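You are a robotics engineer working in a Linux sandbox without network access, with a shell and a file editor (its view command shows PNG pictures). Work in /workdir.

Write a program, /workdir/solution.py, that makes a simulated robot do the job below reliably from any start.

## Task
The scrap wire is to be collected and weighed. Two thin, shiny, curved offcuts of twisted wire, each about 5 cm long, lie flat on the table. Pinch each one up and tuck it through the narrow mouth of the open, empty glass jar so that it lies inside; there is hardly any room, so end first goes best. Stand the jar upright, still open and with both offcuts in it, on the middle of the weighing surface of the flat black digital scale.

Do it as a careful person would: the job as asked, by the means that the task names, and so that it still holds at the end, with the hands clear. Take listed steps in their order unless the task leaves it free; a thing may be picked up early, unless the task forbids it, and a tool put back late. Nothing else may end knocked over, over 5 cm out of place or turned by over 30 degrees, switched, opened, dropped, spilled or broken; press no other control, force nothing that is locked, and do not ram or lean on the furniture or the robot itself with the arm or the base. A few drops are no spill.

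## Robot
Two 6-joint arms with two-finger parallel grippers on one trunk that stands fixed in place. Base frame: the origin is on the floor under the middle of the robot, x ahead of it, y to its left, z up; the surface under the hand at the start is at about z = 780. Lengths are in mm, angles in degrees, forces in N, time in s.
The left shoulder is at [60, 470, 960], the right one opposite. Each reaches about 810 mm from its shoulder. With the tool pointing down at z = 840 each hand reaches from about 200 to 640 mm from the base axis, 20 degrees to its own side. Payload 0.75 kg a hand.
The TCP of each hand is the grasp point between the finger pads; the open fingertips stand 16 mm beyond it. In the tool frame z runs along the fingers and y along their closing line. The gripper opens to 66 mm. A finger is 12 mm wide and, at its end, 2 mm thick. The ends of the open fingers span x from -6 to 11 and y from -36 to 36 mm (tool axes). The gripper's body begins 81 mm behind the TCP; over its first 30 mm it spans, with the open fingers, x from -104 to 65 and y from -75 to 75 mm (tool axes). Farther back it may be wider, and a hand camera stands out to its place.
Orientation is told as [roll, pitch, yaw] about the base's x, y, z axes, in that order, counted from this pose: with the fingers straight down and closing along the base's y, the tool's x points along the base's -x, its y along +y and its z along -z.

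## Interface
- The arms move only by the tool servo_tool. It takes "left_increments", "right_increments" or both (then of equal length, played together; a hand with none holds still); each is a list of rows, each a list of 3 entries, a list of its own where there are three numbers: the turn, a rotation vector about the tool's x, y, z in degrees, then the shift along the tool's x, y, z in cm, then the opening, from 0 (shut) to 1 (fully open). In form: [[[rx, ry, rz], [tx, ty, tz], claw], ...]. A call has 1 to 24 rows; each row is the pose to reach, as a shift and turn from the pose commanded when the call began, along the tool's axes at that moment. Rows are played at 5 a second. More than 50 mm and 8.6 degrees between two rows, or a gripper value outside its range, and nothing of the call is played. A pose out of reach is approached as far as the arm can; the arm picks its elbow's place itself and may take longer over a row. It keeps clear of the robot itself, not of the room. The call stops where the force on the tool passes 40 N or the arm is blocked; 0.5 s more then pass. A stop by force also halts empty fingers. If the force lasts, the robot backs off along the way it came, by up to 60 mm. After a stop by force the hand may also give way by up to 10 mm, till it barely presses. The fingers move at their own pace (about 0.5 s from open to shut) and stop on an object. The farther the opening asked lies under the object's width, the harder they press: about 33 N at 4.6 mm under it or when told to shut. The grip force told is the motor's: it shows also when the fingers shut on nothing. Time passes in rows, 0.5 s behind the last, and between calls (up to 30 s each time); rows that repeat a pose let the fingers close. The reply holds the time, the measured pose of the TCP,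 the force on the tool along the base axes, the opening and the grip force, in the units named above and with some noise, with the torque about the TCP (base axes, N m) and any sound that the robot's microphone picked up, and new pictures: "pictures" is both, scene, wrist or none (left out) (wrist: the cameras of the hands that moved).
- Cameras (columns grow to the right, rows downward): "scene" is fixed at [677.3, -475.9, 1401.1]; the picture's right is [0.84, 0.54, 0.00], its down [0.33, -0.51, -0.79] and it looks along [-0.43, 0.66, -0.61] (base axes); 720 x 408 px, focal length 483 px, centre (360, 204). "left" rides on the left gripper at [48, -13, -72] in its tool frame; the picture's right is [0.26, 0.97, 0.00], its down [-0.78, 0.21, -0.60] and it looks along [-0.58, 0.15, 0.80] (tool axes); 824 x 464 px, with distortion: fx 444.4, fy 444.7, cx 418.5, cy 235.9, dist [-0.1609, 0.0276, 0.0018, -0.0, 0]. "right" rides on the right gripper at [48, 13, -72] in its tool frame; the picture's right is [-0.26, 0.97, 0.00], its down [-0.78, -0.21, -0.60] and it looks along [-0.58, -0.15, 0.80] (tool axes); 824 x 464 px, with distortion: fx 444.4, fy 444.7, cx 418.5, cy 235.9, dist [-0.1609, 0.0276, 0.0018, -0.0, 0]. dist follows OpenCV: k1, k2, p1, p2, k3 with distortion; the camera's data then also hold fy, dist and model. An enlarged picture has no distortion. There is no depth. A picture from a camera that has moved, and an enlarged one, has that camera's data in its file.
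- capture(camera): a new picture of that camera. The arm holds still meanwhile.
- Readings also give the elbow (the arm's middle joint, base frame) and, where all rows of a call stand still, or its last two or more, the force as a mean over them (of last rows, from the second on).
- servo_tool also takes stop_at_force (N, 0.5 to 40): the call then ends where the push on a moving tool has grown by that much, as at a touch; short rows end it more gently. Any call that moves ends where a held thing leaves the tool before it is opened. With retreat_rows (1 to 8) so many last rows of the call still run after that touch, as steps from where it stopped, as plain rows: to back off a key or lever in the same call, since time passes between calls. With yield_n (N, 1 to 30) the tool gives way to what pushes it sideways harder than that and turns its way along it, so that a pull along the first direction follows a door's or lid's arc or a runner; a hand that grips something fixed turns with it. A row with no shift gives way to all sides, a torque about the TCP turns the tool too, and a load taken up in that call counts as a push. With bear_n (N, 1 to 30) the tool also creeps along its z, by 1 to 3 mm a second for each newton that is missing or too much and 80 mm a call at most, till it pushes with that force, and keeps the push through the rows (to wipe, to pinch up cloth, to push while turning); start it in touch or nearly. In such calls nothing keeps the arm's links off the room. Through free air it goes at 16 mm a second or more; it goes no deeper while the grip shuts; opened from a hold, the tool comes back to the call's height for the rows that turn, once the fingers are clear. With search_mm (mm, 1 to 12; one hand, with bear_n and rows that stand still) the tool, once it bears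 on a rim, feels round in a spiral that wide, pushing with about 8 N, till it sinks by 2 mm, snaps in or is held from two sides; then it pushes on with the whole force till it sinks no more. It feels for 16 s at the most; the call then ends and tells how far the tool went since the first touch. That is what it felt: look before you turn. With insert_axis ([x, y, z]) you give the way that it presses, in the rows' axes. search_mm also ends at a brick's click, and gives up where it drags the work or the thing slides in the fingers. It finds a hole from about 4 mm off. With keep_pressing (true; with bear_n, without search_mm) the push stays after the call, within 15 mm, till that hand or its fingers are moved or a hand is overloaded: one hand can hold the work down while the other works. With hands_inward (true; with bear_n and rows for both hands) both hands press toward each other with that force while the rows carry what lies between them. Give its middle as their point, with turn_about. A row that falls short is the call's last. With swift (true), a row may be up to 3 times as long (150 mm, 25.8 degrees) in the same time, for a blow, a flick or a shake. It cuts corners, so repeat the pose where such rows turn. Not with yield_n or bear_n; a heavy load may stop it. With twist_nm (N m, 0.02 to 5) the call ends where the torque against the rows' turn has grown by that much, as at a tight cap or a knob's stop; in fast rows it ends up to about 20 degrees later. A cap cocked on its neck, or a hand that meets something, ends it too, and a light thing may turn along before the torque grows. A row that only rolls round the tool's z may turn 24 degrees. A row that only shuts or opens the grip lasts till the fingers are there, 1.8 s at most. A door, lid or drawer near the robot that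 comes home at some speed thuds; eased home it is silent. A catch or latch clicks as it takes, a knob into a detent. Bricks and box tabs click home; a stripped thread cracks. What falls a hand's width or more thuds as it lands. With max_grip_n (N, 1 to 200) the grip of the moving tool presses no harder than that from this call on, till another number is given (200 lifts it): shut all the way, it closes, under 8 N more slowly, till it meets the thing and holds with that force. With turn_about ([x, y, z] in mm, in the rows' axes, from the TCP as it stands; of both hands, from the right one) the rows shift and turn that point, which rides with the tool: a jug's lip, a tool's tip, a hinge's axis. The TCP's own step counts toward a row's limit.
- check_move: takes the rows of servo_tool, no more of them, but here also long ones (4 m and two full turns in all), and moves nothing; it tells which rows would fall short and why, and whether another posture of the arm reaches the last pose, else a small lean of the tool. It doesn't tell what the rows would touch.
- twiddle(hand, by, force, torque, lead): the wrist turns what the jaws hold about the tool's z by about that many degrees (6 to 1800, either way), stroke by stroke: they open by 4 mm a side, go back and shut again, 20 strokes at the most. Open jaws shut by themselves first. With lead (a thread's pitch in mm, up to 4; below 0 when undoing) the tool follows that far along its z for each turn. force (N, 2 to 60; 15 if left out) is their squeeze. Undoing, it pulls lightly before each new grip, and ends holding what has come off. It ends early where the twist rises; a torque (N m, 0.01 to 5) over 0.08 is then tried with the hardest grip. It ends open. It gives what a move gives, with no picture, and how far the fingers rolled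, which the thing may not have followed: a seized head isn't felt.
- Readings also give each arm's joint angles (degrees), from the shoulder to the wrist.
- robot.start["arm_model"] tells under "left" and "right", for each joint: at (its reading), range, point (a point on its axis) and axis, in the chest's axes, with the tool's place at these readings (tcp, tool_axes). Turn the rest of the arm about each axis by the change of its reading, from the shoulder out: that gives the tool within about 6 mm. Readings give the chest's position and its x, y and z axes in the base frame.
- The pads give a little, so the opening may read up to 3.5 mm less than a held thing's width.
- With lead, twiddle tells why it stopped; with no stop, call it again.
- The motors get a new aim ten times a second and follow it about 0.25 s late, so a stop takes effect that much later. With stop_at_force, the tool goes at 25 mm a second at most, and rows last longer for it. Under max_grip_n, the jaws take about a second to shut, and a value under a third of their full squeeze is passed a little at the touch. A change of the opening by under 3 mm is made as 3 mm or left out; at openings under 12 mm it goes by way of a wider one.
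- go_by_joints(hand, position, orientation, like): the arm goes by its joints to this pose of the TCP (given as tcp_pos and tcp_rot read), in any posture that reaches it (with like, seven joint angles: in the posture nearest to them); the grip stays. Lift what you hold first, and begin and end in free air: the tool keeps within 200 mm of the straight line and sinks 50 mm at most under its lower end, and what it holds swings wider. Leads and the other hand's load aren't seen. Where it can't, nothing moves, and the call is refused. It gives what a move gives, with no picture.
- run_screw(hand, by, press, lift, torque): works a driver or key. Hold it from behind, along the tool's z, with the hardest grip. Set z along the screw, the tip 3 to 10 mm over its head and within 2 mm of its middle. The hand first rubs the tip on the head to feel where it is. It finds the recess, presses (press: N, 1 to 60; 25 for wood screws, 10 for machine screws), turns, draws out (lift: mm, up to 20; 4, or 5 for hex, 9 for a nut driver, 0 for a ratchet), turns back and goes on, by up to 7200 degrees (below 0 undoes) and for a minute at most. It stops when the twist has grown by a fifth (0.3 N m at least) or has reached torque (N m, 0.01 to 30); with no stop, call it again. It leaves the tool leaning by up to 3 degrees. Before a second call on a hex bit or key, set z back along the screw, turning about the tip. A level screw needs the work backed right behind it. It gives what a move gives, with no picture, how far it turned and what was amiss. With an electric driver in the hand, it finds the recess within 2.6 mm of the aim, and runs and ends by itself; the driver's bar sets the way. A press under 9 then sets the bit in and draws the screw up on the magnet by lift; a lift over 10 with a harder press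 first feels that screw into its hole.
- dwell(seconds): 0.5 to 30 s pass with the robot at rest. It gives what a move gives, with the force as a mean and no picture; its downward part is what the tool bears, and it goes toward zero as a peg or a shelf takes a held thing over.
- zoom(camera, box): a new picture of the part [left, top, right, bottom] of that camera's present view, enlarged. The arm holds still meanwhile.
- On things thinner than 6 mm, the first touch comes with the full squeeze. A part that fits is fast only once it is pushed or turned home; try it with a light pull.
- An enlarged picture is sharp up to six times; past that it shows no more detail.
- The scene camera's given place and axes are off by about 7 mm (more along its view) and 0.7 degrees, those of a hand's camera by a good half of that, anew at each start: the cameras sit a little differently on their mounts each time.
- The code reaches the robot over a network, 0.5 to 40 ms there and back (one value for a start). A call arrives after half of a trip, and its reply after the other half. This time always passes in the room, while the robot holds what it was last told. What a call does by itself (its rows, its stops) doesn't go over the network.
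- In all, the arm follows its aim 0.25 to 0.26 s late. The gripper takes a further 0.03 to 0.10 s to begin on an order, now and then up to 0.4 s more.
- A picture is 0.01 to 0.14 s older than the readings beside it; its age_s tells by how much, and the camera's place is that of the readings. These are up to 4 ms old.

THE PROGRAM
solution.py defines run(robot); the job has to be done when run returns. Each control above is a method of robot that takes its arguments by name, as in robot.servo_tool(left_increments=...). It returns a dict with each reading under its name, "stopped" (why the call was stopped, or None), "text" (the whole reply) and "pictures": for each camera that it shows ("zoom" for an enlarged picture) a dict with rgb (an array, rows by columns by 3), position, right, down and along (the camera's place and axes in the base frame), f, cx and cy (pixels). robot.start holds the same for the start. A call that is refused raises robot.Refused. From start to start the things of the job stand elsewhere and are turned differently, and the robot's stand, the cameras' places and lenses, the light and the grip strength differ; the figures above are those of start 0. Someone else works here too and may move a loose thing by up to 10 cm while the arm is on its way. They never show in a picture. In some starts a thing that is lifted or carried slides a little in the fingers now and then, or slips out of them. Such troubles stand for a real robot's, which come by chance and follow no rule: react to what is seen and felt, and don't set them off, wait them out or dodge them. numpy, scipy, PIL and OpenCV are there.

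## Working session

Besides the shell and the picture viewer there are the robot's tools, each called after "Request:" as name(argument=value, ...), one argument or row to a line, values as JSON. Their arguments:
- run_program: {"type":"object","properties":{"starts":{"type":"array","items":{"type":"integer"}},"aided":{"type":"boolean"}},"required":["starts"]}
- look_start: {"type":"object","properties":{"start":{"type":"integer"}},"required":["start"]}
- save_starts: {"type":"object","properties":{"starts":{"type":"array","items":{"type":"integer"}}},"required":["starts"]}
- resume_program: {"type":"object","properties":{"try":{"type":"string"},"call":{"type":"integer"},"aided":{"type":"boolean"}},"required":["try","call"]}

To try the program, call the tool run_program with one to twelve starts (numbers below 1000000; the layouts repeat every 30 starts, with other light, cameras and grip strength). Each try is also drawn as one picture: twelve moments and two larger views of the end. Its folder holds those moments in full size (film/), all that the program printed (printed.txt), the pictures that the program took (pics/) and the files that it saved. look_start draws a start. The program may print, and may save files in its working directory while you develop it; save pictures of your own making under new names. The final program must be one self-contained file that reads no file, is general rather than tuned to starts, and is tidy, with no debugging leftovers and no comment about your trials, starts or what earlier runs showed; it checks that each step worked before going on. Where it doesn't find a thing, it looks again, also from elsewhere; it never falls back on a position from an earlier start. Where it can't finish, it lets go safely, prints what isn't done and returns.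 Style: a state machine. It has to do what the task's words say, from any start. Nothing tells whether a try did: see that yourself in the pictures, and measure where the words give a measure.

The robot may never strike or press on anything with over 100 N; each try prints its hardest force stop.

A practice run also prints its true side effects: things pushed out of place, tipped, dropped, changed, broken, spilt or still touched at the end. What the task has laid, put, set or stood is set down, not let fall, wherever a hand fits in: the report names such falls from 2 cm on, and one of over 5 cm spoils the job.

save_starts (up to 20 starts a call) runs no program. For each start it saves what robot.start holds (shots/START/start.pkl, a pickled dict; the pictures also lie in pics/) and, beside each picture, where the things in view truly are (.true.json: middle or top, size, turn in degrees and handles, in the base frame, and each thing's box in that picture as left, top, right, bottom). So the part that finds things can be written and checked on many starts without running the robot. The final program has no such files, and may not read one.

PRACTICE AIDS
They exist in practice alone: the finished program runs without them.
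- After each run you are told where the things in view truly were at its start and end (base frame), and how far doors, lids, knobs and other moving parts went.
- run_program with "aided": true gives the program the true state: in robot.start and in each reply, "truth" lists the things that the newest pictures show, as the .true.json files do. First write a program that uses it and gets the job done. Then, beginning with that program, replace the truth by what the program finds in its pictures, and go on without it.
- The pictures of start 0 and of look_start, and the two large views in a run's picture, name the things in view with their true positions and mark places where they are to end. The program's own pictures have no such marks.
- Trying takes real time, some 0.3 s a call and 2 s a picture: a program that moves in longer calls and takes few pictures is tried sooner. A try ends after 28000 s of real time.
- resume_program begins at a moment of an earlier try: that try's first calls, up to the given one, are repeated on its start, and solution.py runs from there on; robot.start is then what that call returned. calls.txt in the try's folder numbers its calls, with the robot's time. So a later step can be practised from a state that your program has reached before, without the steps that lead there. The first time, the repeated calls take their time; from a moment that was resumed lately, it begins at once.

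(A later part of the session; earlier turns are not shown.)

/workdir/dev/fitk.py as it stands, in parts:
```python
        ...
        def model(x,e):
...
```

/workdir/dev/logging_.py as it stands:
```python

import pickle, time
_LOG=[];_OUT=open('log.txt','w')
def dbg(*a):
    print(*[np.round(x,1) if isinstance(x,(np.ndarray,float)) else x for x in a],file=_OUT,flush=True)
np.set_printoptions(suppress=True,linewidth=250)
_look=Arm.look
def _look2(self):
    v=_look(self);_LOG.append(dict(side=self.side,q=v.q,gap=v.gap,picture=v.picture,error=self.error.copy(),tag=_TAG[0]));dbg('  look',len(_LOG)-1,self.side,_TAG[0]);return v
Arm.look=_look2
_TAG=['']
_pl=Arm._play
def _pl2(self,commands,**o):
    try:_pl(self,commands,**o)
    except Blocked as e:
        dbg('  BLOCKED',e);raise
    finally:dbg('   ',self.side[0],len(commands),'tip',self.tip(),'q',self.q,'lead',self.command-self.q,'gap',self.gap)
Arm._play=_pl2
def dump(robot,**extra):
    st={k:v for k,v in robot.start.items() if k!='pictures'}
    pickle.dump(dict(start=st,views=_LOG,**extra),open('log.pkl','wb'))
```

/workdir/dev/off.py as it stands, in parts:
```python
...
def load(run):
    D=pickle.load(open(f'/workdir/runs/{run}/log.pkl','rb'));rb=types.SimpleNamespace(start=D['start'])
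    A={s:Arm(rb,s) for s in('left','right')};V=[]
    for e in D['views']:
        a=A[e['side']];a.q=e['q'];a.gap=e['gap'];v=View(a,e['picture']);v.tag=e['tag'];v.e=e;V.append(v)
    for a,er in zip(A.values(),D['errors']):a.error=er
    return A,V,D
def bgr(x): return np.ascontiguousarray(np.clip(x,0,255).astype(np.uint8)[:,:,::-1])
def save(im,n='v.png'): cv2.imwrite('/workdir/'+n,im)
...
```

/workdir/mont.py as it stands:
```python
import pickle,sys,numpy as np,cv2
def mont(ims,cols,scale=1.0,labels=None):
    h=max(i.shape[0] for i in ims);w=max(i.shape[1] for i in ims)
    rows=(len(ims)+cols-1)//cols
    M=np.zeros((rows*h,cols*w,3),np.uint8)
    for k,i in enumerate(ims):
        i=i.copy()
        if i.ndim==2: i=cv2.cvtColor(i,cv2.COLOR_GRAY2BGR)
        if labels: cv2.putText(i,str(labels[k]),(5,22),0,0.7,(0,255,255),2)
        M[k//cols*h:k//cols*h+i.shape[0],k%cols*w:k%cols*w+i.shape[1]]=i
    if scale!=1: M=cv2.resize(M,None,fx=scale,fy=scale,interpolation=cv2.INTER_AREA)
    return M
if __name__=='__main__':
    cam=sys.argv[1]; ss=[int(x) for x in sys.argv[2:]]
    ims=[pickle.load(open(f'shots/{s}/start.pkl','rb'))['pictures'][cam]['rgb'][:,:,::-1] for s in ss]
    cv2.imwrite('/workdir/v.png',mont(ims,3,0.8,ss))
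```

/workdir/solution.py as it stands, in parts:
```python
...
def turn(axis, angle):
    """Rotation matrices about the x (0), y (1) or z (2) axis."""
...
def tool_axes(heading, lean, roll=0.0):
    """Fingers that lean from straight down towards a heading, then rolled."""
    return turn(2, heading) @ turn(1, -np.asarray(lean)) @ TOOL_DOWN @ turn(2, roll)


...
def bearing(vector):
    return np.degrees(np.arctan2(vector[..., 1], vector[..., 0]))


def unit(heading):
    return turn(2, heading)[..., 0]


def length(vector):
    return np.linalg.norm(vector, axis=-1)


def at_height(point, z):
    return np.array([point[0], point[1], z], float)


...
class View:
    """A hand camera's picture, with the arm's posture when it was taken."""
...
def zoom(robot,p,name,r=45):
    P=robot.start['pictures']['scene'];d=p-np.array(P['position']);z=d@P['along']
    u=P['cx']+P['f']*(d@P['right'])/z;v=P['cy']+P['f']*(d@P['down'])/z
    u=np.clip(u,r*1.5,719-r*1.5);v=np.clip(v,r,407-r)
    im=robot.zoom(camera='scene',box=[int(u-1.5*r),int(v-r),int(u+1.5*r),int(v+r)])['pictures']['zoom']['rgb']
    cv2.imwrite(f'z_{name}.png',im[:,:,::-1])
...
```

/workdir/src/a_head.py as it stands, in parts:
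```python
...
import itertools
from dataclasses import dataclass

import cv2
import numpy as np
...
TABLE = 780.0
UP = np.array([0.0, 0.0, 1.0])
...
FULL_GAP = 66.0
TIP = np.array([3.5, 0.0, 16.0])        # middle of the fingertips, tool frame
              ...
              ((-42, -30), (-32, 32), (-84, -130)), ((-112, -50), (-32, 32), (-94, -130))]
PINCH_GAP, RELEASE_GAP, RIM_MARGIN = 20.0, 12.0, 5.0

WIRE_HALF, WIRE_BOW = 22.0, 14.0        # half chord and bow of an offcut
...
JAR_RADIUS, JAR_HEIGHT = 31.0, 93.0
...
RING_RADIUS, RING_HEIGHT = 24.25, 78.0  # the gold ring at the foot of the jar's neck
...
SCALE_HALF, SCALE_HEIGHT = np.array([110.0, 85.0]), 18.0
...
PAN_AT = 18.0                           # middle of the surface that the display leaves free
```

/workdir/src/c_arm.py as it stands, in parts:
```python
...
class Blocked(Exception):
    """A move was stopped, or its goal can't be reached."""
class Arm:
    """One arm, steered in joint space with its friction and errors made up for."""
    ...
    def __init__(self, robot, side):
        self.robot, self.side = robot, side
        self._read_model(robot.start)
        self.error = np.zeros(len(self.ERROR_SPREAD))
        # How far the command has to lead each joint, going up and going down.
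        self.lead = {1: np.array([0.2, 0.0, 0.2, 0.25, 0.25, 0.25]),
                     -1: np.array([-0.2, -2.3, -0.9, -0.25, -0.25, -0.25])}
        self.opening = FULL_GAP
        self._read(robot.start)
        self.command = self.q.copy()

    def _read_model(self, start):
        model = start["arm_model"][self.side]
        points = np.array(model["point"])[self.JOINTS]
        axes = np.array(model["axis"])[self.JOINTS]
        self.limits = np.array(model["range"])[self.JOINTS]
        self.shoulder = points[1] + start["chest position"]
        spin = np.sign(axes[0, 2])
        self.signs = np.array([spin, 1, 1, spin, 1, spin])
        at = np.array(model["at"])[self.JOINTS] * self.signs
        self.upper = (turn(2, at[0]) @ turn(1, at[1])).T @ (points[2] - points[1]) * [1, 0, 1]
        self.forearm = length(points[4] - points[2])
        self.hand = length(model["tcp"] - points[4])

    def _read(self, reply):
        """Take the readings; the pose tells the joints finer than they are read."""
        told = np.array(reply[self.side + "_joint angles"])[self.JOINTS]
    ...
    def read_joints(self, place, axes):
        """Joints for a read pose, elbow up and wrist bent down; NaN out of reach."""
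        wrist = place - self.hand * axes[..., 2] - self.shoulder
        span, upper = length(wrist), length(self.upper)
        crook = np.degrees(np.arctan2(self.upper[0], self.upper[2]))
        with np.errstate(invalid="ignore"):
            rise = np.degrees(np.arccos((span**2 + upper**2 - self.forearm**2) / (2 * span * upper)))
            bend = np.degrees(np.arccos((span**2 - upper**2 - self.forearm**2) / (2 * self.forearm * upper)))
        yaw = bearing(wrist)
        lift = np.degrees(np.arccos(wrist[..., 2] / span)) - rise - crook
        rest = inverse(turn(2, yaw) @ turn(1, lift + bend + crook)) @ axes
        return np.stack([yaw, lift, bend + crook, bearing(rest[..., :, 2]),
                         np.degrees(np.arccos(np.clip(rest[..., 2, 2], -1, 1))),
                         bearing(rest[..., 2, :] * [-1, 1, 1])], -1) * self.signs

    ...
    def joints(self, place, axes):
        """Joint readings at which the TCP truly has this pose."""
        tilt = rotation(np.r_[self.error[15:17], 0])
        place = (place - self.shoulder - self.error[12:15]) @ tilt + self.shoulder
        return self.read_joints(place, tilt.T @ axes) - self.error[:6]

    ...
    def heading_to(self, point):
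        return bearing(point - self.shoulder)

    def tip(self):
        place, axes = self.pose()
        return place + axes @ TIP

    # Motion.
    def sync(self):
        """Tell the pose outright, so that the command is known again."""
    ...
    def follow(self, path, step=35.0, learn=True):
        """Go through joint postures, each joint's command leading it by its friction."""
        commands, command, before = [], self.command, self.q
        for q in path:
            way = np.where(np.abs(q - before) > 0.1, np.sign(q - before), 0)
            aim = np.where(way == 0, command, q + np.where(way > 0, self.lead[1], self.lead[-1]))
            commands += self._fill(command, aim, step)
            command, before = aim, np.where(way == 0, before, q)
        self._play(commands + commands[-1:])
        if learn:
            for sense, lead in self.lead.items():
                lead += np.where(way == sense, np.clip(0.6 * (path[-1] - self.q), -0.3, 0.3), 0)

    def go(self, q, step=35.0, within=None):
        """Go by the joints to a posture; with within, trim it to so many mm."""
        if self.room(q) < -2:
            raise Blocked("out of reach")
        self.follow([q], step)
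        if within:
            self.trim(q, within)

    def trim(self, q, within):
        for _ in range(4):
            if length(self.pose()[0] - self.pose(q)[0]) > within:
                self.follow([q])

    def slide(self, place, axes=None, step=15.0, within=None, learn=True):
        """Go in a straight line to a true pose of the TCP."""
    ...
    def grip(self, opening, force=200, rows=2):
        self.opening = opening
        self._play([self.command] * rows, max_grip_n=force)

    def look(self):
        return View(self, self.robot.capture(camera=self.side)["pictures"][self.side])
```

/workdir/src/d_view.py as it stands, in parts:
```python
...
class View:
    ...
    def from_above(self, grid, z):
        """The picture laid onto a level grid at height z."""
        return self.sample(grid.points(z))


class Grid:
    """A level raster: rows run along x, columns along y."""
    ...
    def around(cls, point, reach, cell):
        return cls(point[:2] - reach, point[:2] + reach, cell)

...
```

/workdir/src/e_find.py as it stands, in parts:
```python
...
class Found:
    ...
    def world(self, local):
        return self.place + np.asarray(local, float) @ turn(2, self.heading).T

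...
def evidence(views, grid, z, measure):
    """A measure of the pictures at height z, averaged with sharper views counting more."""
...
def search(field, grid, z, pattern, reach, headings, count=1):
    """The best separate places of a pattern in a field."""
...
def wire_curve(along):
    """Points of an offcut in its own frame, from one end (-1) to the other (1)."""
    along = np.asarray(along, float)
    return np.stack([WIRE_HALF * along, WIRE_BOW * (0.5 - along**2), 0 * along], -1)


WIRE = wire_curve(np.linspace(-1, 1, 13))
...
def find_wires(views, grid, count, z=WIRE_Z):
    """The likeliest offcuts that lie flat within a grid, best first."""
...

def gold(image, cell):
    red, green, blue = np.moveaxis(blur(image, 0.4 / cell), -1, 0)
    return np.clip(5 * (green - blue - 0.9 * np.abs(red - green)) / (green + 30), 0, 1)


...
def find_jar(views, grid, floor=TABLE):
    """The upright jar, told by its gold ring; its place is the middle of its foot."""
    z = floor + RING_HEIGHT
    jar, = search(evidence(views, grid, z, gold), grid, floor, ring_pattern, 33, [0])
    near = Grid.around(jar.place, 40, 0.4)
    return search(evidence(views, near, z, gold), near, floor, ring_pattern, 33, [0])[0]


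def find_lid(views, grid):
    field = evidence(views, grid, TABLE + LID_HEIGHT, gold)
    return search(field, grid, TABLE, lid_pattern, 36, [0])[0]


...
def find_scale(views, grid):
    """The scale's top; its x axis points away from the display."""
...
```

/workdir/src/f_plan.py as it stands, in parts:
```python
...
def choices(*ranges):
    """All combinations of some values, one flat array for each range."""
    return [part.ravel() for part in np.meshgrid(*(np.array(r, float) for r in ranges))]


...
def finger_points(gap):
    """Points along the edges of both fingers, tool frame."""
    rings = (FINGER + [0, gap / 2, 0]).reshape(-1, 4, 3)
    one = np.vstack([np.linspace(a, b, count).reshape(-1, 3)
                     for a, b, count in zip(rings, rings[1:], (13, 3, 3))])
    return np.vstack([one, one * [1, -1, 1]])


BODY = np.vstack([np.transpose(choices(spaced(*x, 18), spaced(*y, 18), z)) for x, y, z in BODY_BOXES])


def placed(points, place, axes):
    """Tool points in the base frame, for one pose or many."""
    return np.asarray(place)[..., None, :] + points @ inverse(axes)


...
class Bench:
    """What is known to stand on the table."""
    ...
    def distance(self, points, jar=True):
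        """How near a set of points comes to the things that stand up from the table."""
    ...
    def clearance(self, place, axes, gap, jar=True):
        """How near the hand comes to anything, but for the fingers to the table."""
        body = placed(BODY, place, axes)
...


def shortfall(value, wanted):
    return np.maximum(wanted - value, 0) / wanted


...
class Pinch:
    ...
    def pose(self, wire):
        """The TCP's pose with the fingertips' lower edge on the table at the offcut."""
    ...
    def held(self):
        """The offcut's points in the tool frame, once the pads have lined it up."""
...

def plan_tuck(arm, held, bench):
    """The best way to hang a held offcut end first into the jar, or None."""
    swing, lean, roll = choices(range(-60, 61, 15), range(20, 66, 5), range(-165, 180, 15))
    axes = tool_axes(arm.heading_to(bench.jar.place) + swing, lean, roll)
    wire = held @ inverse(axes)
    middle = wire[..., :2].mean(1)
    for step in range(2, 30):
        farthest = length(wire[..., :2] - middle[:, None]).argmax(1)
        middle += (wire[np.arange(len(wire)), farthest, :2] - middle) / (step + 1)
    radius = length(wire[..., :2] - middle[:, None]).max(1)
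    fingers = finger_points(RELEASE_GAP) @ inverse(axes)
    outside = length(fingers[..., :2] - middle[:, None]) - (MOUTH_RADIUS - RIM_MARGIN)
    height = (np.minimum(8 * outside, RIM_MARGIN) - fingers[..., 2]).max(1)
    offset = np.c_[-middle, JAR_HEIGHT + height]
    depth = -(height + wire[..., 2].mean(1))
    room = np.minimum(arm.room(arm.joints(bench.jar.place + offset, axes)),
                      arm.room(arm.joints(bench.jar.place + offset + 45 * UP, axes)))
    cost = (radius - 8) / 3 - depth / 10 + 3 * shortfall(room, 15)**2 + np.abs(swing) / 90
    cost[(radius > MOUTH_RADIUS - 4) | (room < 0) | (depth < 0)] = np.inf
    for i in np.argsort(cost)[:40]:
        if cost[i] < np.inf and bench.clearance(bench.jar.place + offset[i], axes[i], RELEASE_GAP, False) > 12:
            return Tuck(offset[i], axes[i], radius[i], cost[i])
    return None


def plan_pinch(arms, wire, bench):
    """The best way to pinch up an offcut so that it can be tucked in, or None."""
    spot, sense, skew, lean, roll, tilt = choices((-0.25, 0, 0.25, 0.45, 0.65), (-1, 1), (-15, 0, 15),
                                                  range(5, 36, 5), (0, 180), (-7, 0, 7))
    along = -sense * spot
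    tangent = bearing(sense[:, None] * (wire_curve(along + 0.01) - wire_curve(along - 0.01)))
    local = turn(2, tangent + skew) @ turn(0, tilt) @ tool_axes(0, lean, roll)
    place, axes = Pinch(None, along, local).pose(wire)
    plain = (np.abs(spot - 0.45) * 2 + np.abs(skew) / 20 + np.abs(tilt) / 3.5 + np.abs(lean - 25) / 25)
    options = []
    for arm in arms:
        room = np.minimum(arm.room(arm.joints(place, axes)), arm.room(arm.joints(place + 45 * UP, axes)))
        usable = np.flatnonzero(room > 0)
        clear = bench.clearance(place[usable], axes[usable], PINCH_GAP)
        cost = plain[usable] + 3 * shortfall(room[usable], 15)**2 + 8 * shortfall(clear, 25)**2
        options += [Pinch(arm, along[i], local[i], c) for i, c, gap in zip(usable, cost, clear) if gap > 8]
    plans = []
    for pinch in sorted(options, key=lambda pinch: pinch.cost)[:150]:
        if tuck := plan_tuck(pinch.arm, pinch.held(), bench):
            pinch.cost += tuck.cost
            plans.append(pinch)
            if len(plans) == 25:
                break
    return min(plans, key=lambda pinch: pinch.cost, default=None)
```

View /workdir/v.png

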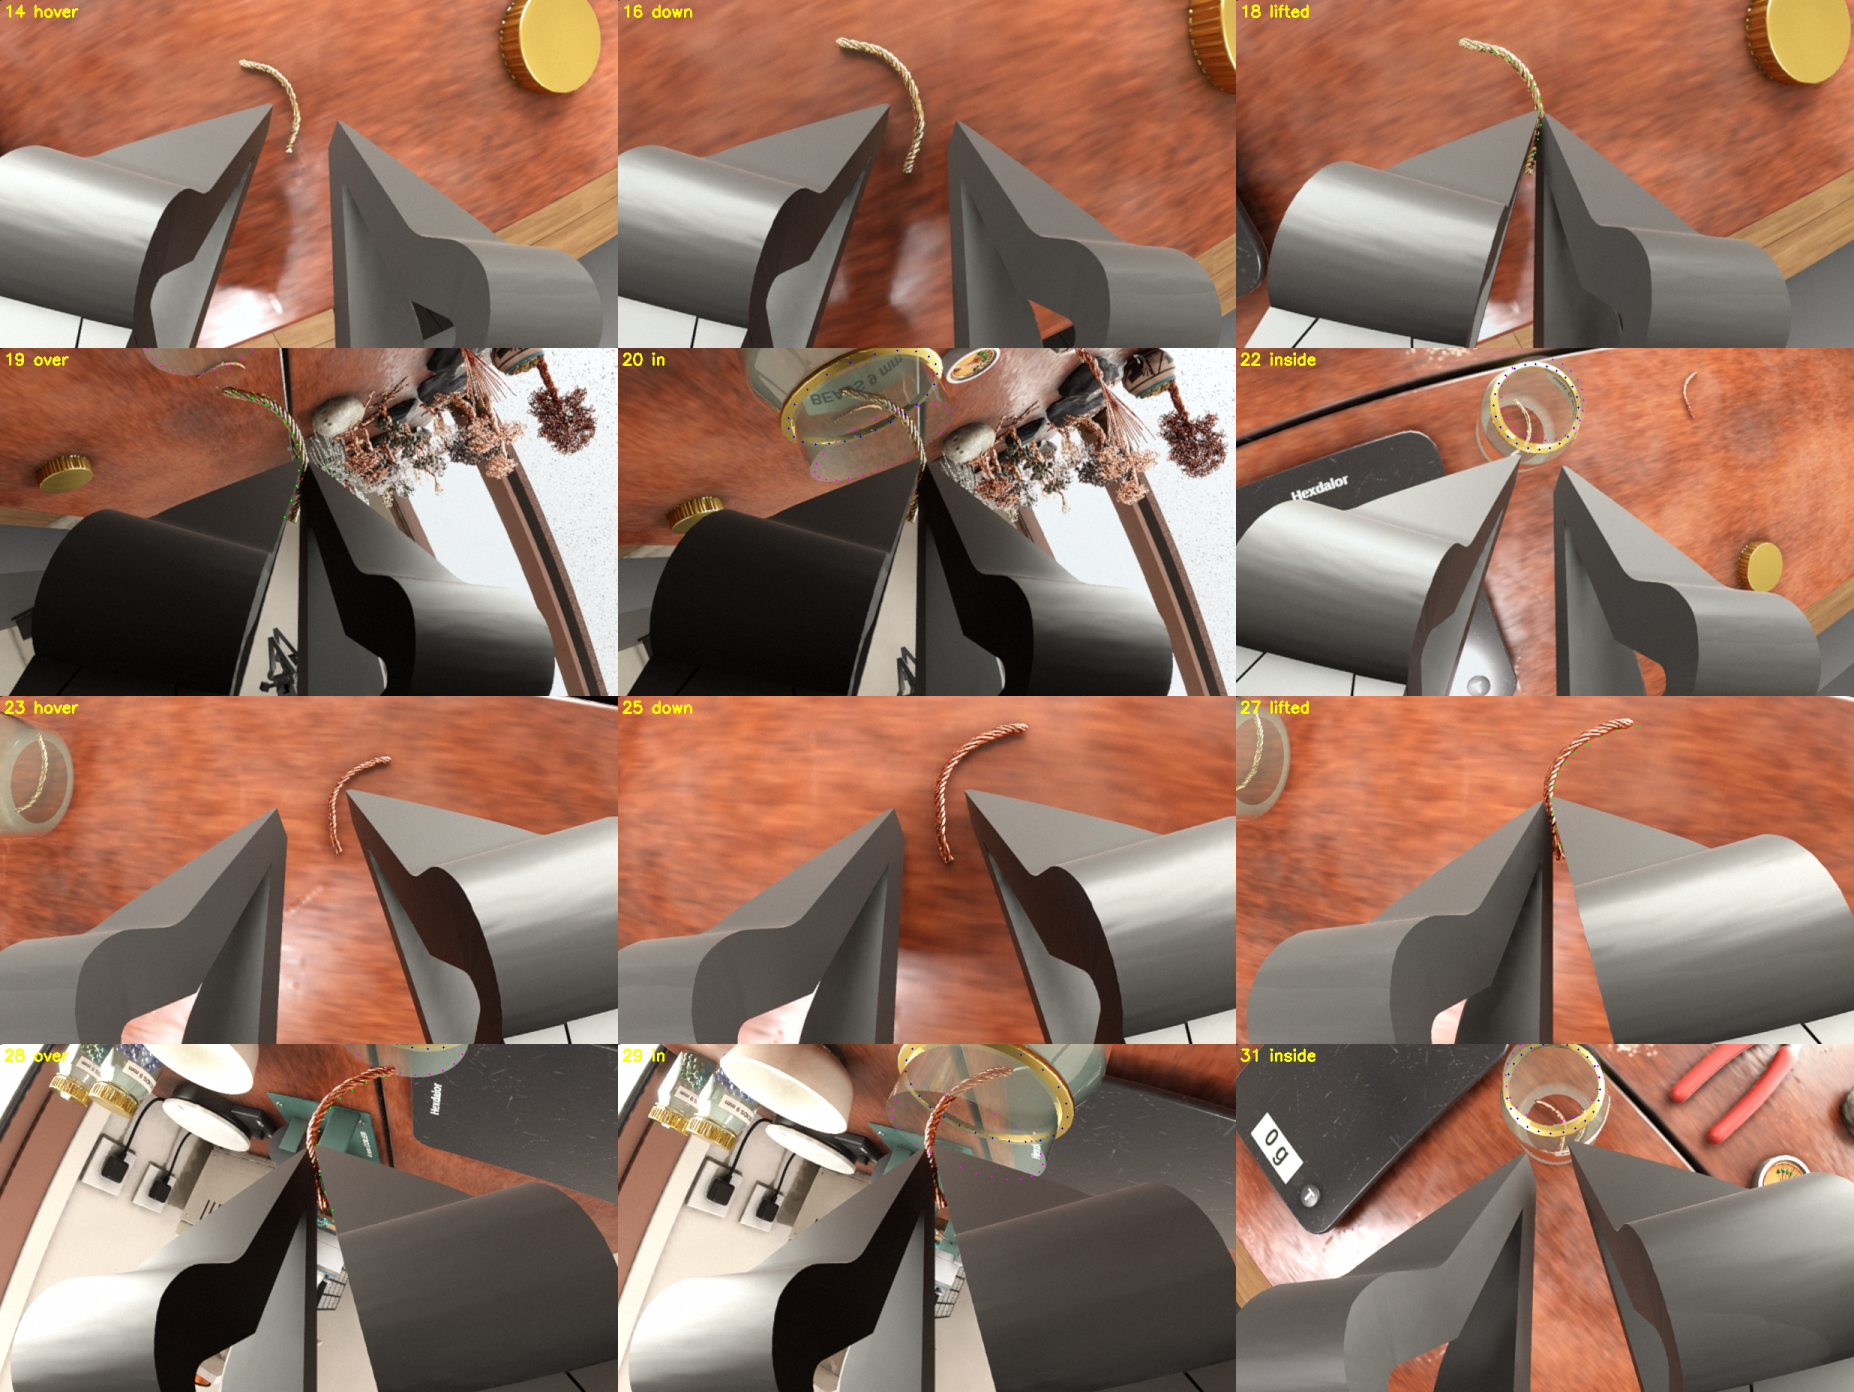

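```bash
cd /workdir && python - <<'EOF'
exec(open('/workdir/dev/off.py').read())
A,V,D=load('008_start0');jar=D['B']['jar']['place']
ims=[]
for i in [22,31]:
    v=V[i];g=Grid.around(jar,45,0.2)
    ims.append(bgr(v.from_above(g,786)[0]))
z=cv2.imread('runs/008_start0/z_1f.png')[150:408,400:700];ims.append(cv2.resize(z,(450,450)))
z=cv2.imread('runs/008_start0/z_0f.png')[150:408,230:490];ims.append(cv2.resize(z,(450,450)))
save(np.hstack(ims))
for i in (19,20,28,29,22,31):
    v=V[i];j=find_jar([v],Grid.around(jar,130,1.5));print(i,j.place-jar,j.score)
EOF
grep -n "" runs/008_start0/calls.txt | sed -n '48,60p' | cut -c1-300
```

```text
19 [-116.9  -66.7    0. ] 0.13393212854862213
20 [0.1 0.5 0. ] 0.5448773503303528
28 [ 60.6 129.3   0. ] 0.048489756882190704
29 [ 0.9 -0.2  0. ] 0.5281581878662109
22 [-0.6  0.1  0. ] 0.577882707118988
31 [0.5 0.5 0. ] 0.5856116414070129
48:48 84.2 s zoom
49:49 85.8 s servo_tool
50:50 85.8 s capture
51:51 85.8 s zoom
52:52 90.3 s servo_tool
53:53 91.2 s servo_tool
54:54 92.2 s servo_tool
55:55 93.1 s servo_tool
56:56 94.0 s servo_tool
57:57 94.1 s capture
58:58 94.1 s zoom
59:59 96.1 s servo_tool
60:60 96.1 s capture
```

View /workdir/v.png

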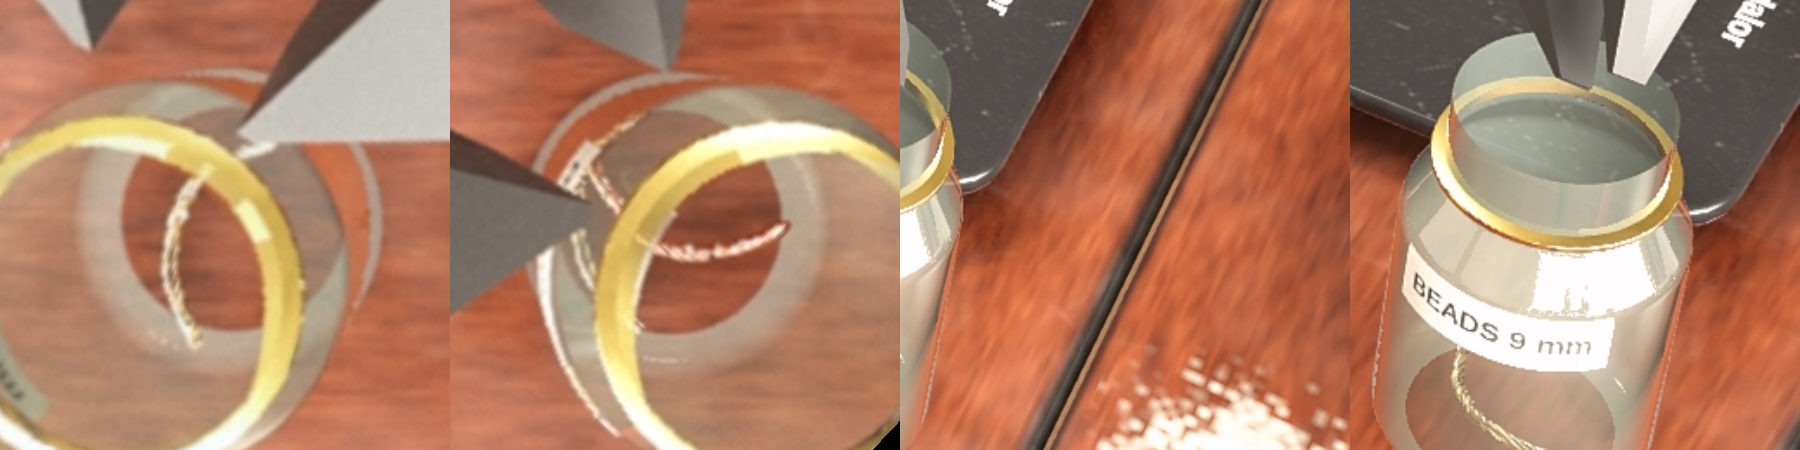

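```bash
cd /workdir && python - <<'EOF'
import re
s=open('src/c_arm.py').read()
s=s.replace("""        self.hand = length(model["tcp"] - points[4])
""","""        self.hand = length(model["tcp"] - points[4])
        self.eye = np.array(model["tool_axes"]) @ (start["pictures"][self.side]["position"]
                                                   - np.array(start[self.side + "_tcp_pos"]))
""") if False else s
s=s.replace("""        self._read(robot.start)
        self.command = self.q.copy()
""","""        self._read(robot.start)
        self.command = self.q.copy()
        self.eye = View(self, robot.start["pictures"][side]).mount_place
""")
s=s.replace("""    def tip(self):
        place, axes = self.pose()
        return place + axes @ TIP
""","""    def room_at(self, place, axes):
        return self.room(self.joints(place, axes))

    def raised(self, place, axes, z=TRAVEL_Z):
        \"\"\"The TCP's place straight up at height z, drawn in where the arm is too short.\"\"\"
        place = place + np.maximum(z - place[..., 2:], 0) * UP
        wrist = place - self.hand * axes[..., 2] - self.shoulder
        reach = np.sqrt((length(self.upper) + self.forearm - 8)**2 - wrist[..., 2]**2)
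        return place - np.maximum(length(wrist[..., :2]) - reach, 0)[..., None] * unit(bearing(wrist))
""")
s=s.replace("""        commands, command, before = [], self.command, self.q
""","""        commands, command, before = [], self.command, self.q
        far = np.abs(path[-1] - self.q) > 1.5
""")
s=s.replace("np.where(way == sense, np.clip","np.where((way == sense) & far, np.clip")
s=s.replace("""    def go(self, q, step=35.0, within=None):
        \"\"\"Go by the joints to a posture; with within, trim it to so many mm.\"\"\"
        if self.room(q) < -2:
            raise Blocked("out of reach")
        self.follow([q], step)
        if within:
            self.trim(q, within)

    def trim(self, q, within):
        for _ in range(4):
            if length(self.pose()[0] - self.pose(q)[0]) > within:
                self.follow([q])

""","")
s=s.replace("""        if within:
            self.trim(path[-1], within)
""","""        for _ in range(3):
            if within and length((self.pose()[0] - place)[:2]) > within:
                self.follow([path[-1]])
""")
open('src/c_arm.py','w').write(s)
s=open('src/a_head.py').read()
s=s.replace("PINCH_GAP, RELEASE_GAP, RIM_MARGIN = 20.0, 12.0, 5.0\n","LOOK_GAP, PINCH_GAP, RELEASE_GAP = 34.0, 18.0, 12.0\nRIM_MARGIN = 5.0\nTRAVEL_Z = TABLE + 140                  # the TCP passes over the jar at this height\n")
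s=s.replace("from dataclasses import dataclass\n","from dataclasses import dataclass\nfrom enum import Enum, auto\n")
open('src/a_head.py','w').write(s)
s=open('dev/logging_.py').read()
s=s.replace("self.tip()","self.pose()[0]").replace("'tip'","'tcp'")
open('dev/logging_.py','w').write(s)
s=open('dev/off.py').read()
s=s.replace("A={s:Arm(rb,s)","rb.start['pictures']=pickle.load(open('/workdir/shots/0/start.pkl','rb'))['pictures'] if 'pictures' not in rb.start else rb.start['pictures']\n    A={s:Arm(rb,s)")
open('dev/off.py','w').write(s)
s=open('dev/logging_.py').read()
s=s.replace("st={k:v for k,v in robot.start.items() if k!='pictures'}","st=dict(robot.start)")
open('dev/logging_.py','w').write(s)

s=open('src/f_plan.py').read()
s=s.replace("""    room = np.minimum(arm.room(arm.joints(bench.jar.place + offset, axes)),
                      arm.room(arm.joints(bench.jar.place + offset + 45 * UP, axes)))
""","""    place = bench.jar.place + offset
    room = np.min([arm.room_at(spot, axes) for spot in (place, place + 35 * UP, sighting(place, axes))], 0)
""")
s=s.replace("bench.clearance(bench.jar.place + offset[i], axes[i]","bench.clearance(place[i], axes[i]")
s=s.replace("""def plan_tuck(""","""def sighting(place, axes):
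    \"\"\"The TCP's place just before a tuck, from where its camera sees the jar's ring.\"\"\"
    ahead = (axes @ CAMERA_AHEAD) * [1, 1, 0]
    return place + 35 * UP - 55 * ahead


def plan_tuck(""")
s=s.replace("room = np.minimum(arm.room(arm.joints(place, axes)), arm.room(arm.joints(place + 45 * UP, axes)))",
 "room = np.minimum(arm.room_at(place, axes), arm.room_at(arm.raised(place, axes), axes) + 5)")
s=s.replace("clear = bench.clearance(place[usable], axes[usable], PINCH_GAP)",
"""clear = np.min([bench.clearance(spot[usable], axes[usable], LOOK_GAP)
                        for spot in (place, (place + arm.raised(place, axes)) / 2)], 0)""")
s+='''

def plan_view(arms, point, distance, bench, side=None):
    """An arm and a posture that look down on a point from a distance, or None.

    The view comes from straight above, or a little from the side of a given heading.
    """
    swing, lean, roll = choices(range(-90, 91, 15), range(10, 51, 5), range(-170, 171, 20))
    ray = -UP if side is None else -turn(2, side) @ turn(1, 25) @ UP
    options = []
    for arm in arms:
        axes = tool_axes(arm.heading_to(point) + swing, lean, roll)
        place = point - distance * ray - axes @ arm.eye
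        q = arm.joints(place, axes)
        off = length(ray @ axes - CLEAR_RAY)
        cost = 8 * off + 2 * shortfall(arm.room(q), 15) + np.abs(q - arm.q).max(1) / 150
        cost[~(arm.room(q) > 0) | (off > 0.3)] = np.inf
        options += [(cost[i], arm, q[i]) for i in np.argsort(cost)[:20]
                    if cost[i] < np.inf and bench.clearance(place[i], axes[i], FULL_GAP) > 18]
    return min(options, key=lambda option: option[0])[1:] if options else None


@dataclass
class Carry:
    """How to take the jar by its neck and where to stand it: the tool's axes at both ends."""
    arm: Arm
    goal: np.ndarray
    first: np.ndarray
    last: np.ndarray
    cost: float = 0.0


def neck_grip(foot, axes):
    """The TCP's place with the fingertips across the jar's neck, just over its ring."""
    dip = 5.5 * np.abs(axes[..., 2:, 0])
    return foot + (RING_HEIGHT + dip) * UP - axes @ (TIP - [0, 0, 5]) * [1, 1, 0] - (axes @ TIP) * UP


def plan_carry(arms, goal, bench):
    """The best way to take the jar to a goal, or None."""
    swing, lean, roll = choices(range(-60, 61, 15), range(10, 51, 5), (-180, 0, 180))
    options = []
    for arm in arms:
        first = tool_axes(arm.heading_to(bench.jar.place) + swing, lean, roll)
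        last = tool_axes(arm.heading_to(goal) + swing, lean, roll)
        ends = [(neck_grip(foot, axes), axes) for foot, axes in ((bench.jar.place, first), (goal, last))]
        room = np.min([arm.room_at(place + rise * UP, axes) for place, axes in ends for rise in (0, 45)], 0)
        clear = np.min([bench.clearance(place, axes, FULL_GAP, False) for place, axes in ends], 0)
        cost = np.abs(lean - 20) / 20 + np.abs(swing) / 60 + 4 * shortfall(room, 15)**2 + 0.7 * (roll == 0)
        options += [Carry(arm, goal, first[i], last[i], cost[i])
                    for i in np.flatnonzero((room > 0) & (clear > 15))]
    return min(options, key=lambda carry: carry.cost, default=None)


def free_spots(bench, clear):
    """Places on the table beside the scale, those farthest from the offcuts first."""
    x, y = choices(bench.scale.place[0] + np.arange(-80, 61, 20), range(-160, 161, 20))
    spots = np.c_[x, y, np.full(len(x), TABLE)]
    spots = spots[bench.distance(spots[:, None], False) > clear]
    apart = np.min([length(spots - wire.place) for wire in bench.wires] + [np.full(len(spots), 180)], 0)
    worth = apart - 0.15 * length(spots - bench.jar.place)
    return spots[np.argsort(-worth)]
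'''
s=s.replace("""def placed(""","""CAMERA_AHEAD = np.array([-0.6, 0.0, 0.8])       # about where a hand's camera looks
CLEAR_RAY = np.array([-0.45, 0.0, 0.89])        # its best view, between the open fingertips


def placed(""").replace("BODY_BOXES])\n\n\nCAMERA","BODY_BOXES])\nCAMERA")
open('src/f_plan.py','w').write(s)

s=open('src/e_find.py').read()
s=s.replace("""def gold(image""",'''def wires_in_jar(views, jar):
    """The two likeliest offcuts on the jar's floor, the second not counting the first's marks."""
    grid = Grid.around(jar.place, 40, 0.5)
    z = jar.place[2] + 6
    points = grid.points(z)
    field = evidence(views, grid, z, sparkle) * (length((points - jar.place)[..., :2]) < JAR_RADIUS - 3)
    wires = []
    for _ in range(2):
        wires += search(field, grid, z, wire_pattern, 36, range(0, 360, 4))
        trace = wires[-1].world(wire_curve(np.linspace(-1.05, 1.05, 60)))
        field[length(points[:, :, None] - trace).min(2) < 2.5] = 0
    return wires


def gold(image''')
open('src/e_find.py','w').write(s)
EOF
cat > src/g_job.py <<'EOF'


# ----------------------------------------------------------------- the job

class State(Enum):
    CALIBRATE = auto()
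    SURVEY = auto()
    CHOOSE = auto()
    APPROACH_WIRE = auto()
    PINCH = auto()
    AIM = auto()
    TUCK = auto()
    PUT_BACK = auto()
    COUNT = auto()
    GRASP_JAR = auto()
    CARRY = auto()
    INSPECT = auto()
    RECOVER = auto()
    DONE = auto()
    GIVE_UP = auto()


# Left-hand poses that sweep the table: TCP place, swing from the arm's heading, lean, roll.
SWEEP = [(520, 160, 1020, 0, 20, 160), (460, 280, 980, 0, 15, 90), (320, 220, 1020, 0, 0, 40),
         (280, 100, 1020, 0, 0, -20), (300, 70, 1020, -70, 25, -120), (360, 10, 980, 80, 25, -40),
         (440, 130, 1020, 0, 38, -160)]


class Job:
    """Each state is the method of its name, which returns the next state."""

    def __init__(self, robot):
        self.robot = robot
        self.arms = [Arm(robot, "left"), Arm(robot, "right")]
        self.arm = self.arms[0]
        self.bench = self.wire = self.grip = self.held = self.hang = self.move = None
        self.views = []
        self.inside = 0

    def run(self):
        state = State.CALIBRATE
        for _ in range(90):
            if state in (State.DONE, State.GIVE_UP):
                break
            try:
                state = getattr(self, state.name.lower())()
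            except (Blocked, self.robot.Refused) as trouble:
                print(f"{state.name}: {trouble}")
                state = State.RECOVER
        self.finish(state is State.DONE)

    # Moving and looking.

    def travel(self, arm, goal):
        """Take an arm to a posture by way of a safe height, with the other arm out of its way."""
        if arm is not self.arm and np.abs(self.arm.q - Arm.PARK).max() > 5:
            self.travel(self.arm, Arm.PARK)
        self.arm = arm
        ends = []
        for q in (arm.q, goal):
            place, axes = arm.pose(q)
            share = np.linspace(0, 1, 4 if place[2] < TRAVEL_Z - 20 else 1)[:, None]
            ends.append(arm.joints(place + share * (arm.raised(place, axes) - place), axes))
        rise, fall = list(ends[0]), list(ends[1][::-1])
        for lift in (0, 3, 6, 10, 15, 20):
            arch = np.linspace(rise[-1], fall[0], 25)
            arch[:, 1] -= lift * np.sin(np.linspace(0, np.pi, 25))
            lowest = placed(np.vstack([BODY, finger_points(arm.gap)]), *arm.pose(arch))[..., 2].min(1)
            if lowest.min() > min(TRAVEL_Z - 20, lowest[0], lowest[-1]) - 3:
                break
        path = np.array(rise[1:] + list(arch[4:-1:4]) + fall)
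        if not np.isfinite(path).all():
            raise Blocked("out of reach")
        arm.follow(list(path))

    def look_at(self, point, distance, arms=None, side=None):
        """A list with a picture from above a point, or an empty one if no arm gets there."""
        plan = plan_view(arms or self.arms, point, distance, self.bench, side)
        if plan is None:
            return []
        arm, q = plan
        if arm.opening > 0:
            arm.opening = FULL_GAP
        self.travel(arm, q)
        return [arm.look()]

    def sweep(self):
        """Pictures of the whole table from both hands."""
        views = []
        for arm in self.arms:
            mirror = np.sign(arm.shoulder[1])
            for x, y, z, swing, lean, roll in SWEEP:
                place = np.array([x, mirror * y, z], float)
                axes = tool_axes(arm.heading_to(place) + mirror * swing, lean, mirror * roll)
                arm.opening = FULL_GAP
                self.travel(arm, arm.joints(place, axes))
                views.append(arm.look())
        return views

    def sees_jar(self, views, reach):
        """Whether the jar shows within reach of where it is thought to be; notes its place."""
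        if not views:
            return False
        place = self.bench.jar.place
        jar = find_jar(views, Grid.around(place, reach + 30, 1.0), place[2])
        if jar.score > JAR_SURE:
            self.bench.jar = jar
        return jar.score > JAR_SURE

    def holds_wire(self):
        return self.arm.opening == 0 and 0.7 < self.arm.gap < 8

    def holds_jar(self):
        return self.arm.opening == 0 and self.arm.gap > 35

    def pan(self):
        return self.bench.scale.world([PAN_AT, 0, 0])

    # States.

    def calibrate(self):
        for arm in self.arms:
            arm.sync()
            arm.follow([Arm.PARK])
        self.views = self.sweep()
        misfit, used = calibrate(self.arms, self.views)
        return State.SURVEY if misfit < 1 and len(used) >= 8 else State.CALIBRATE

    def survey(self):
        views, self.views = self.views or self.sweep(), []
        table = Grid((220, -380), (660, 480), 1.5)
        scale = find_scale(views, Grid((200, -200), (680, 560), 3))
        jar = max((find_jar(views, table, floor) for floor in (TABLE, TABLE + SCALE_HEIGHT)),
                  key=lambda found: found.score)
        if jar.score < JAR_SURE or scale.score < 0.3:
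            return State.SURVEY
        wires = [wire for wire in find_wires(views, Grid((220, -380), (660, 320), 0.8), 5)
                 if wire.score > WIRE_SURE and length(wire.place - jar.place) > JAR_RADIUS]
        self.bench = Bench(jar, find_lid(views, table), scale, wires[:2 - self.inside])
        return State.CHOOSE if len(wires) >= 2 - self.inside else State.COUNT

    def choose(self):
        bench = self.bench
        if self.inside >= 2:
            self.move = plan_carry(self.arms, self.pan(), bench)
            if self.move:
                return State.GRASP_JAR
        elif not bench.wires:
            return State.SURVEY
        else:
            plans = [(pinch, wire) for wire in bench.wires if (pinch := plan_pinch(self.arms, wire, bench))]
            if plans:
                self.grip, self.wire = min(plans, key=lambda plan: plan[0].cost)
                return State.APPROACH_WIRE
        for spot in free_spots(bench, JAR_RADIUS + 20):
            if length(spot - bench.jar.place) > 30 and (move := plan_carry(self.arms, spot, bench)):
                self.move = move
                return State.GRASP_JAR
        return State.GIVE_UP

    def approach_wire(self):
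        arm, wire = self.grip.arm, self.wire
        place, axes = self.grip.pose(wire)
        arm.opening = LOOK_GAP
        self.travel(arm, arm.joints(place + 22 * UP, axes))
        seen, = find_wires([arm.look()], Grid.around(wire.place, 45, 0.8), 1, wire.place[2])
        if seen.score < WIRE_SURE:
            return State.SURVEY
        moved = length(seen.world(WIRE) - wire.world(WIRE)).max()
        wire.place, wire.heading = seen.place, seen.heading
        return State.PINCH if moved < 8 else State.CHOOSE

    def pinch(self):
        arm = self.arm
        place, axes = self.grip.pose(self.wire)
        arm.opening = PINCH_GAP
        arm.slide(place + 10 * UP, axes, within=2)
        arm.slide(place - 8 * UP, axes, step=5, learn=False)
        arm.grip(0, rows=5)
        arm.slide(place + 22 * UP, axes, step=8, learn=False)
        arm.look()
        if not self.holds_wire():
            return State.APPROACH_WIRE
        self.bench.wires = [wire for wire in self.bench.wires if wire is not self.wire]
        self.held = self.grip.held()
        return State.AIM

    def aim(self):
        arm, bench = self.arm, self.bench
        self.hang = plan_tuck(arm, self.held, bench)
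        if self.hang is None:
            return State.PUT_BACK
        before = bench.jar.place
        self.travel(arm, arm.joints(sighting(before + self.hang.offset, self.hang.axes), self.hang.axes))
        if not self.holds_wire():
            return State.RECOVER
        if self.sees_jar([arm.look()], 60):
            return State.TUCK if length(bench.jar.place - before) < 8 else State.AIM
        if self.sees_jar(self.look_at(before + RING_HEIGHT * UP, 260, [arm]), 130):
            return State.AIM
        return State.PUT_BACK

    def tuck(self):
        arm, axes = self.arm, self.hang.axes
        place = self.bench.jar.place + self.hang.offset
        arm.slide(place + 35 * UP, axes, within=2.5)
        arm.slide(place, axes, step=8)
        centred = (self.sees_jar([arm.look()], 20)
                   and length((self.bench.jar.place + self.hang.offset - arm.pose()[0])[:2]) < 5)
        if centred and self.holds_wire():
            arm.grip(RELEASE_GAP, rows=4)
            arm.look()
        arm.slide(place + 35 * UP, axes)
        return State.AIM if self.holds_wire() else State.COUNT

    def put_back(self):
        arm = self.arm
        place, axes = self.grip.pose(self.wire)
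        self.travel(arm, arm.joints(place + 22 * UP, axes))
        arm.slide(place - 2 * UP, axes, step=5, learn=False)
        arm.grip(PINCH_GAP)
        arm.slide(place + 22 * UP, axes, learn=False)
        return State.SURVEY

    def count(self):
        self.arm.opening = FULL_GAP
        views = self.look_at(self.bench.jar.place + JAR_HEIGHT * UP, 135)
        if not self.sees_jar(views, 100):
            return State.SURVEY
        self.inside = sum(wire.score > INSIDE_SURE for wire in wires_in_jar(views, self.bench.jar))
        return State.CHOOSE

    def grasp_jar(self):
        arm, bench, axes = self.move.arm, self.bench, self.move.first
        before = bench.jar.place
        arm.opening = FULL_GAP
        self.travel(arm, arm.joints(neck_grip(before, axes) + 40 * UP, axes))
        if not self.sees_jar([arm.look()], 100):
            return State.SURVEY
        if length(bench.jar.place - before) > 8:
            return State.CHOOSE
        place = neck_grip(bench.jar.place, axes)
        arm.slide(place + 24 * UP, axes, within=1.5)
        arm.slide(place, axes, step=6)
        arm.grip(0, rows=5)
        arm.look()
        return State.CARRY if self.holds_jar() else State.RECOVER

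    def carry(self):
        arm, move = self.arm, self.move
        place, axes = arm.pose()
        foot = axes.T @ (self.bench.jar.place - place)
        last = turn(2, bearing(move.last[:, 1]) - bearing(axes[:, 1])) @ axes
        goal = move.goal - last @ foot
        height = place[2] + TABLE + SCALE_HEIGHT + 14 - self.bench.jar.place[2]
        arm.slide(at_height(place, height), axes, step=6)
        arm.look()
        arm.slide(at_height(goal, height), last, step=14, within=2)
        arm.look()
        if not self.holds_jar():
            return State.RECOVER
        arm.slide(goal - 4 * UP, last, step=3, learn=False)
        arm.look()
        arm.grip(FULL_GAP, rows=4)
        arm.slide(goal + 40 * UP, last, step=8, learn=False)
        self.bench.jar.place = move.goal
        return State.INSPECT

    def inspect(self):
        if self.count() is State.SURVEY:
            return State.SURVEY
        on_pan = length(self.bench.jar.place - self.pan()) < 8
        return State.DONE if on_pan and self.inside == 2 else State.CHOOSE

    def recover(self):
        arm = self.arm
        arm.sync()
        if self.holds_jar():
            return State.CARRY
        if self.holds_wire():
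            return State.AIM
        arm.grip(max(arm.gap, PINCH_GAP))
        return State.SURVEY if self.bench else State.CALIBRATE

    def finish(self, done):
        self.travel(self.arm, Arm.PARK)
        print("Done." if done else "Not done.")


JAR_SURE, WIRE_SURE, INSIDE_SURE = 0.33, 0.42, 0.25


def run(robot):
    Job(robot).run()
EOF
cat > dev/hook.py <<'EOF'
import traceback
def _zoom(robot,p,name,r=60):
    P=robot.start['pictures']['scene'];d=p-np.array(P['position']);z=d@P['along']
    u=P['cx']+P['f']*(d@P['right'])/z;v=P['cy']+P['f']*(d@P['down'])/z
    u=np.clip(u,r*1.5,719-r*1.5);v=np.clip(v,r,407-r)
    im=robot.zoom(camera='scene',box=[int(u-1.5*r),int(v-r),int(u+1.5*r),int(v+r)])['pictures']['zoom']['rgb']
    cv2.imwrite(f'z_{len(_LOG):03d}_{name}.png',im[:,:,::-1])
_SEQ=[]
def _snap(job):
    b=job.bench
    return None if b is None else {k:[dict(vars(x)) for x in v] if k=='wires' else dict(vars(v)) for k,v in vars(b).items() if k in('jar','lid','scale','wires')}
_JOB=[]
def _wrap(name):
    f=getattr(Job,name)
    def g(self):
        _TAG[0]=name;_SEQ.append(name);dbg('==',name,'inside',self.inside);n=len(_LOG)
        try:
            r=f(self)
        finally:
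            for e in _LOG[n:]:e.setdefault('B',_snap(self));e.setdefault('held',self.held)
        if name=='choose' and r is State.APPROACH_WIRE:dbg('  pinch',self.grip.arm.side,self.grip.along,self.grip.cost)
        if name=='survey' and self.bench:dbg('  bench',[(x.place,round(x.score,2)) for x in [self.bench.jar,self.bench.lid,self.bench.scale]+self.bench.wires])
        return r
    setattr(Job,name,g)
for _s in State:
    if hasattr(Job,_s.name.lower()):_wrap(_s.name.lower())
def _logged(name):
    f=globals()[name]
    def g(*a,**k):
        r=f(*a,**k);dbg('  ',name,[(x.place.round(1).tolist(),round(float(x.heading)),round(x.score,2)) for x in (r if isinstance(r,list) else [r])] if name!='calibrate' else (round(r[0],2),len(r[1])));return r
    globals()[name]=g
for _n in('find_jar','find_wires','wires_in_jar','find_scale','calibrate'):_logged(_n)
def run(robot):
    job=Job(robot)
    try:job.run()
    except Exception:dbg(traceback.format_exc());raise
    finally:
        print(' '.join(s[:4] for s in _SEQ));dump(robot,errors=[a.error for a in job.arms],B=_snap(job))
EOF
cat > build.sh <<'EOF'
#!/bin/bash
cd /workdir
if [ "$1" = final ]; then cat src/*.py > solution.py; else cat src/*.py dev/logging_.py dev/hook.py > solution.py; fi
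python -m py_compile solution.py && rm -rf __pycache__
EOF
chmod +x build.sh; ./build.sh; grep -n "Refused" start0/* -r | head
```

```text
(no output)
```

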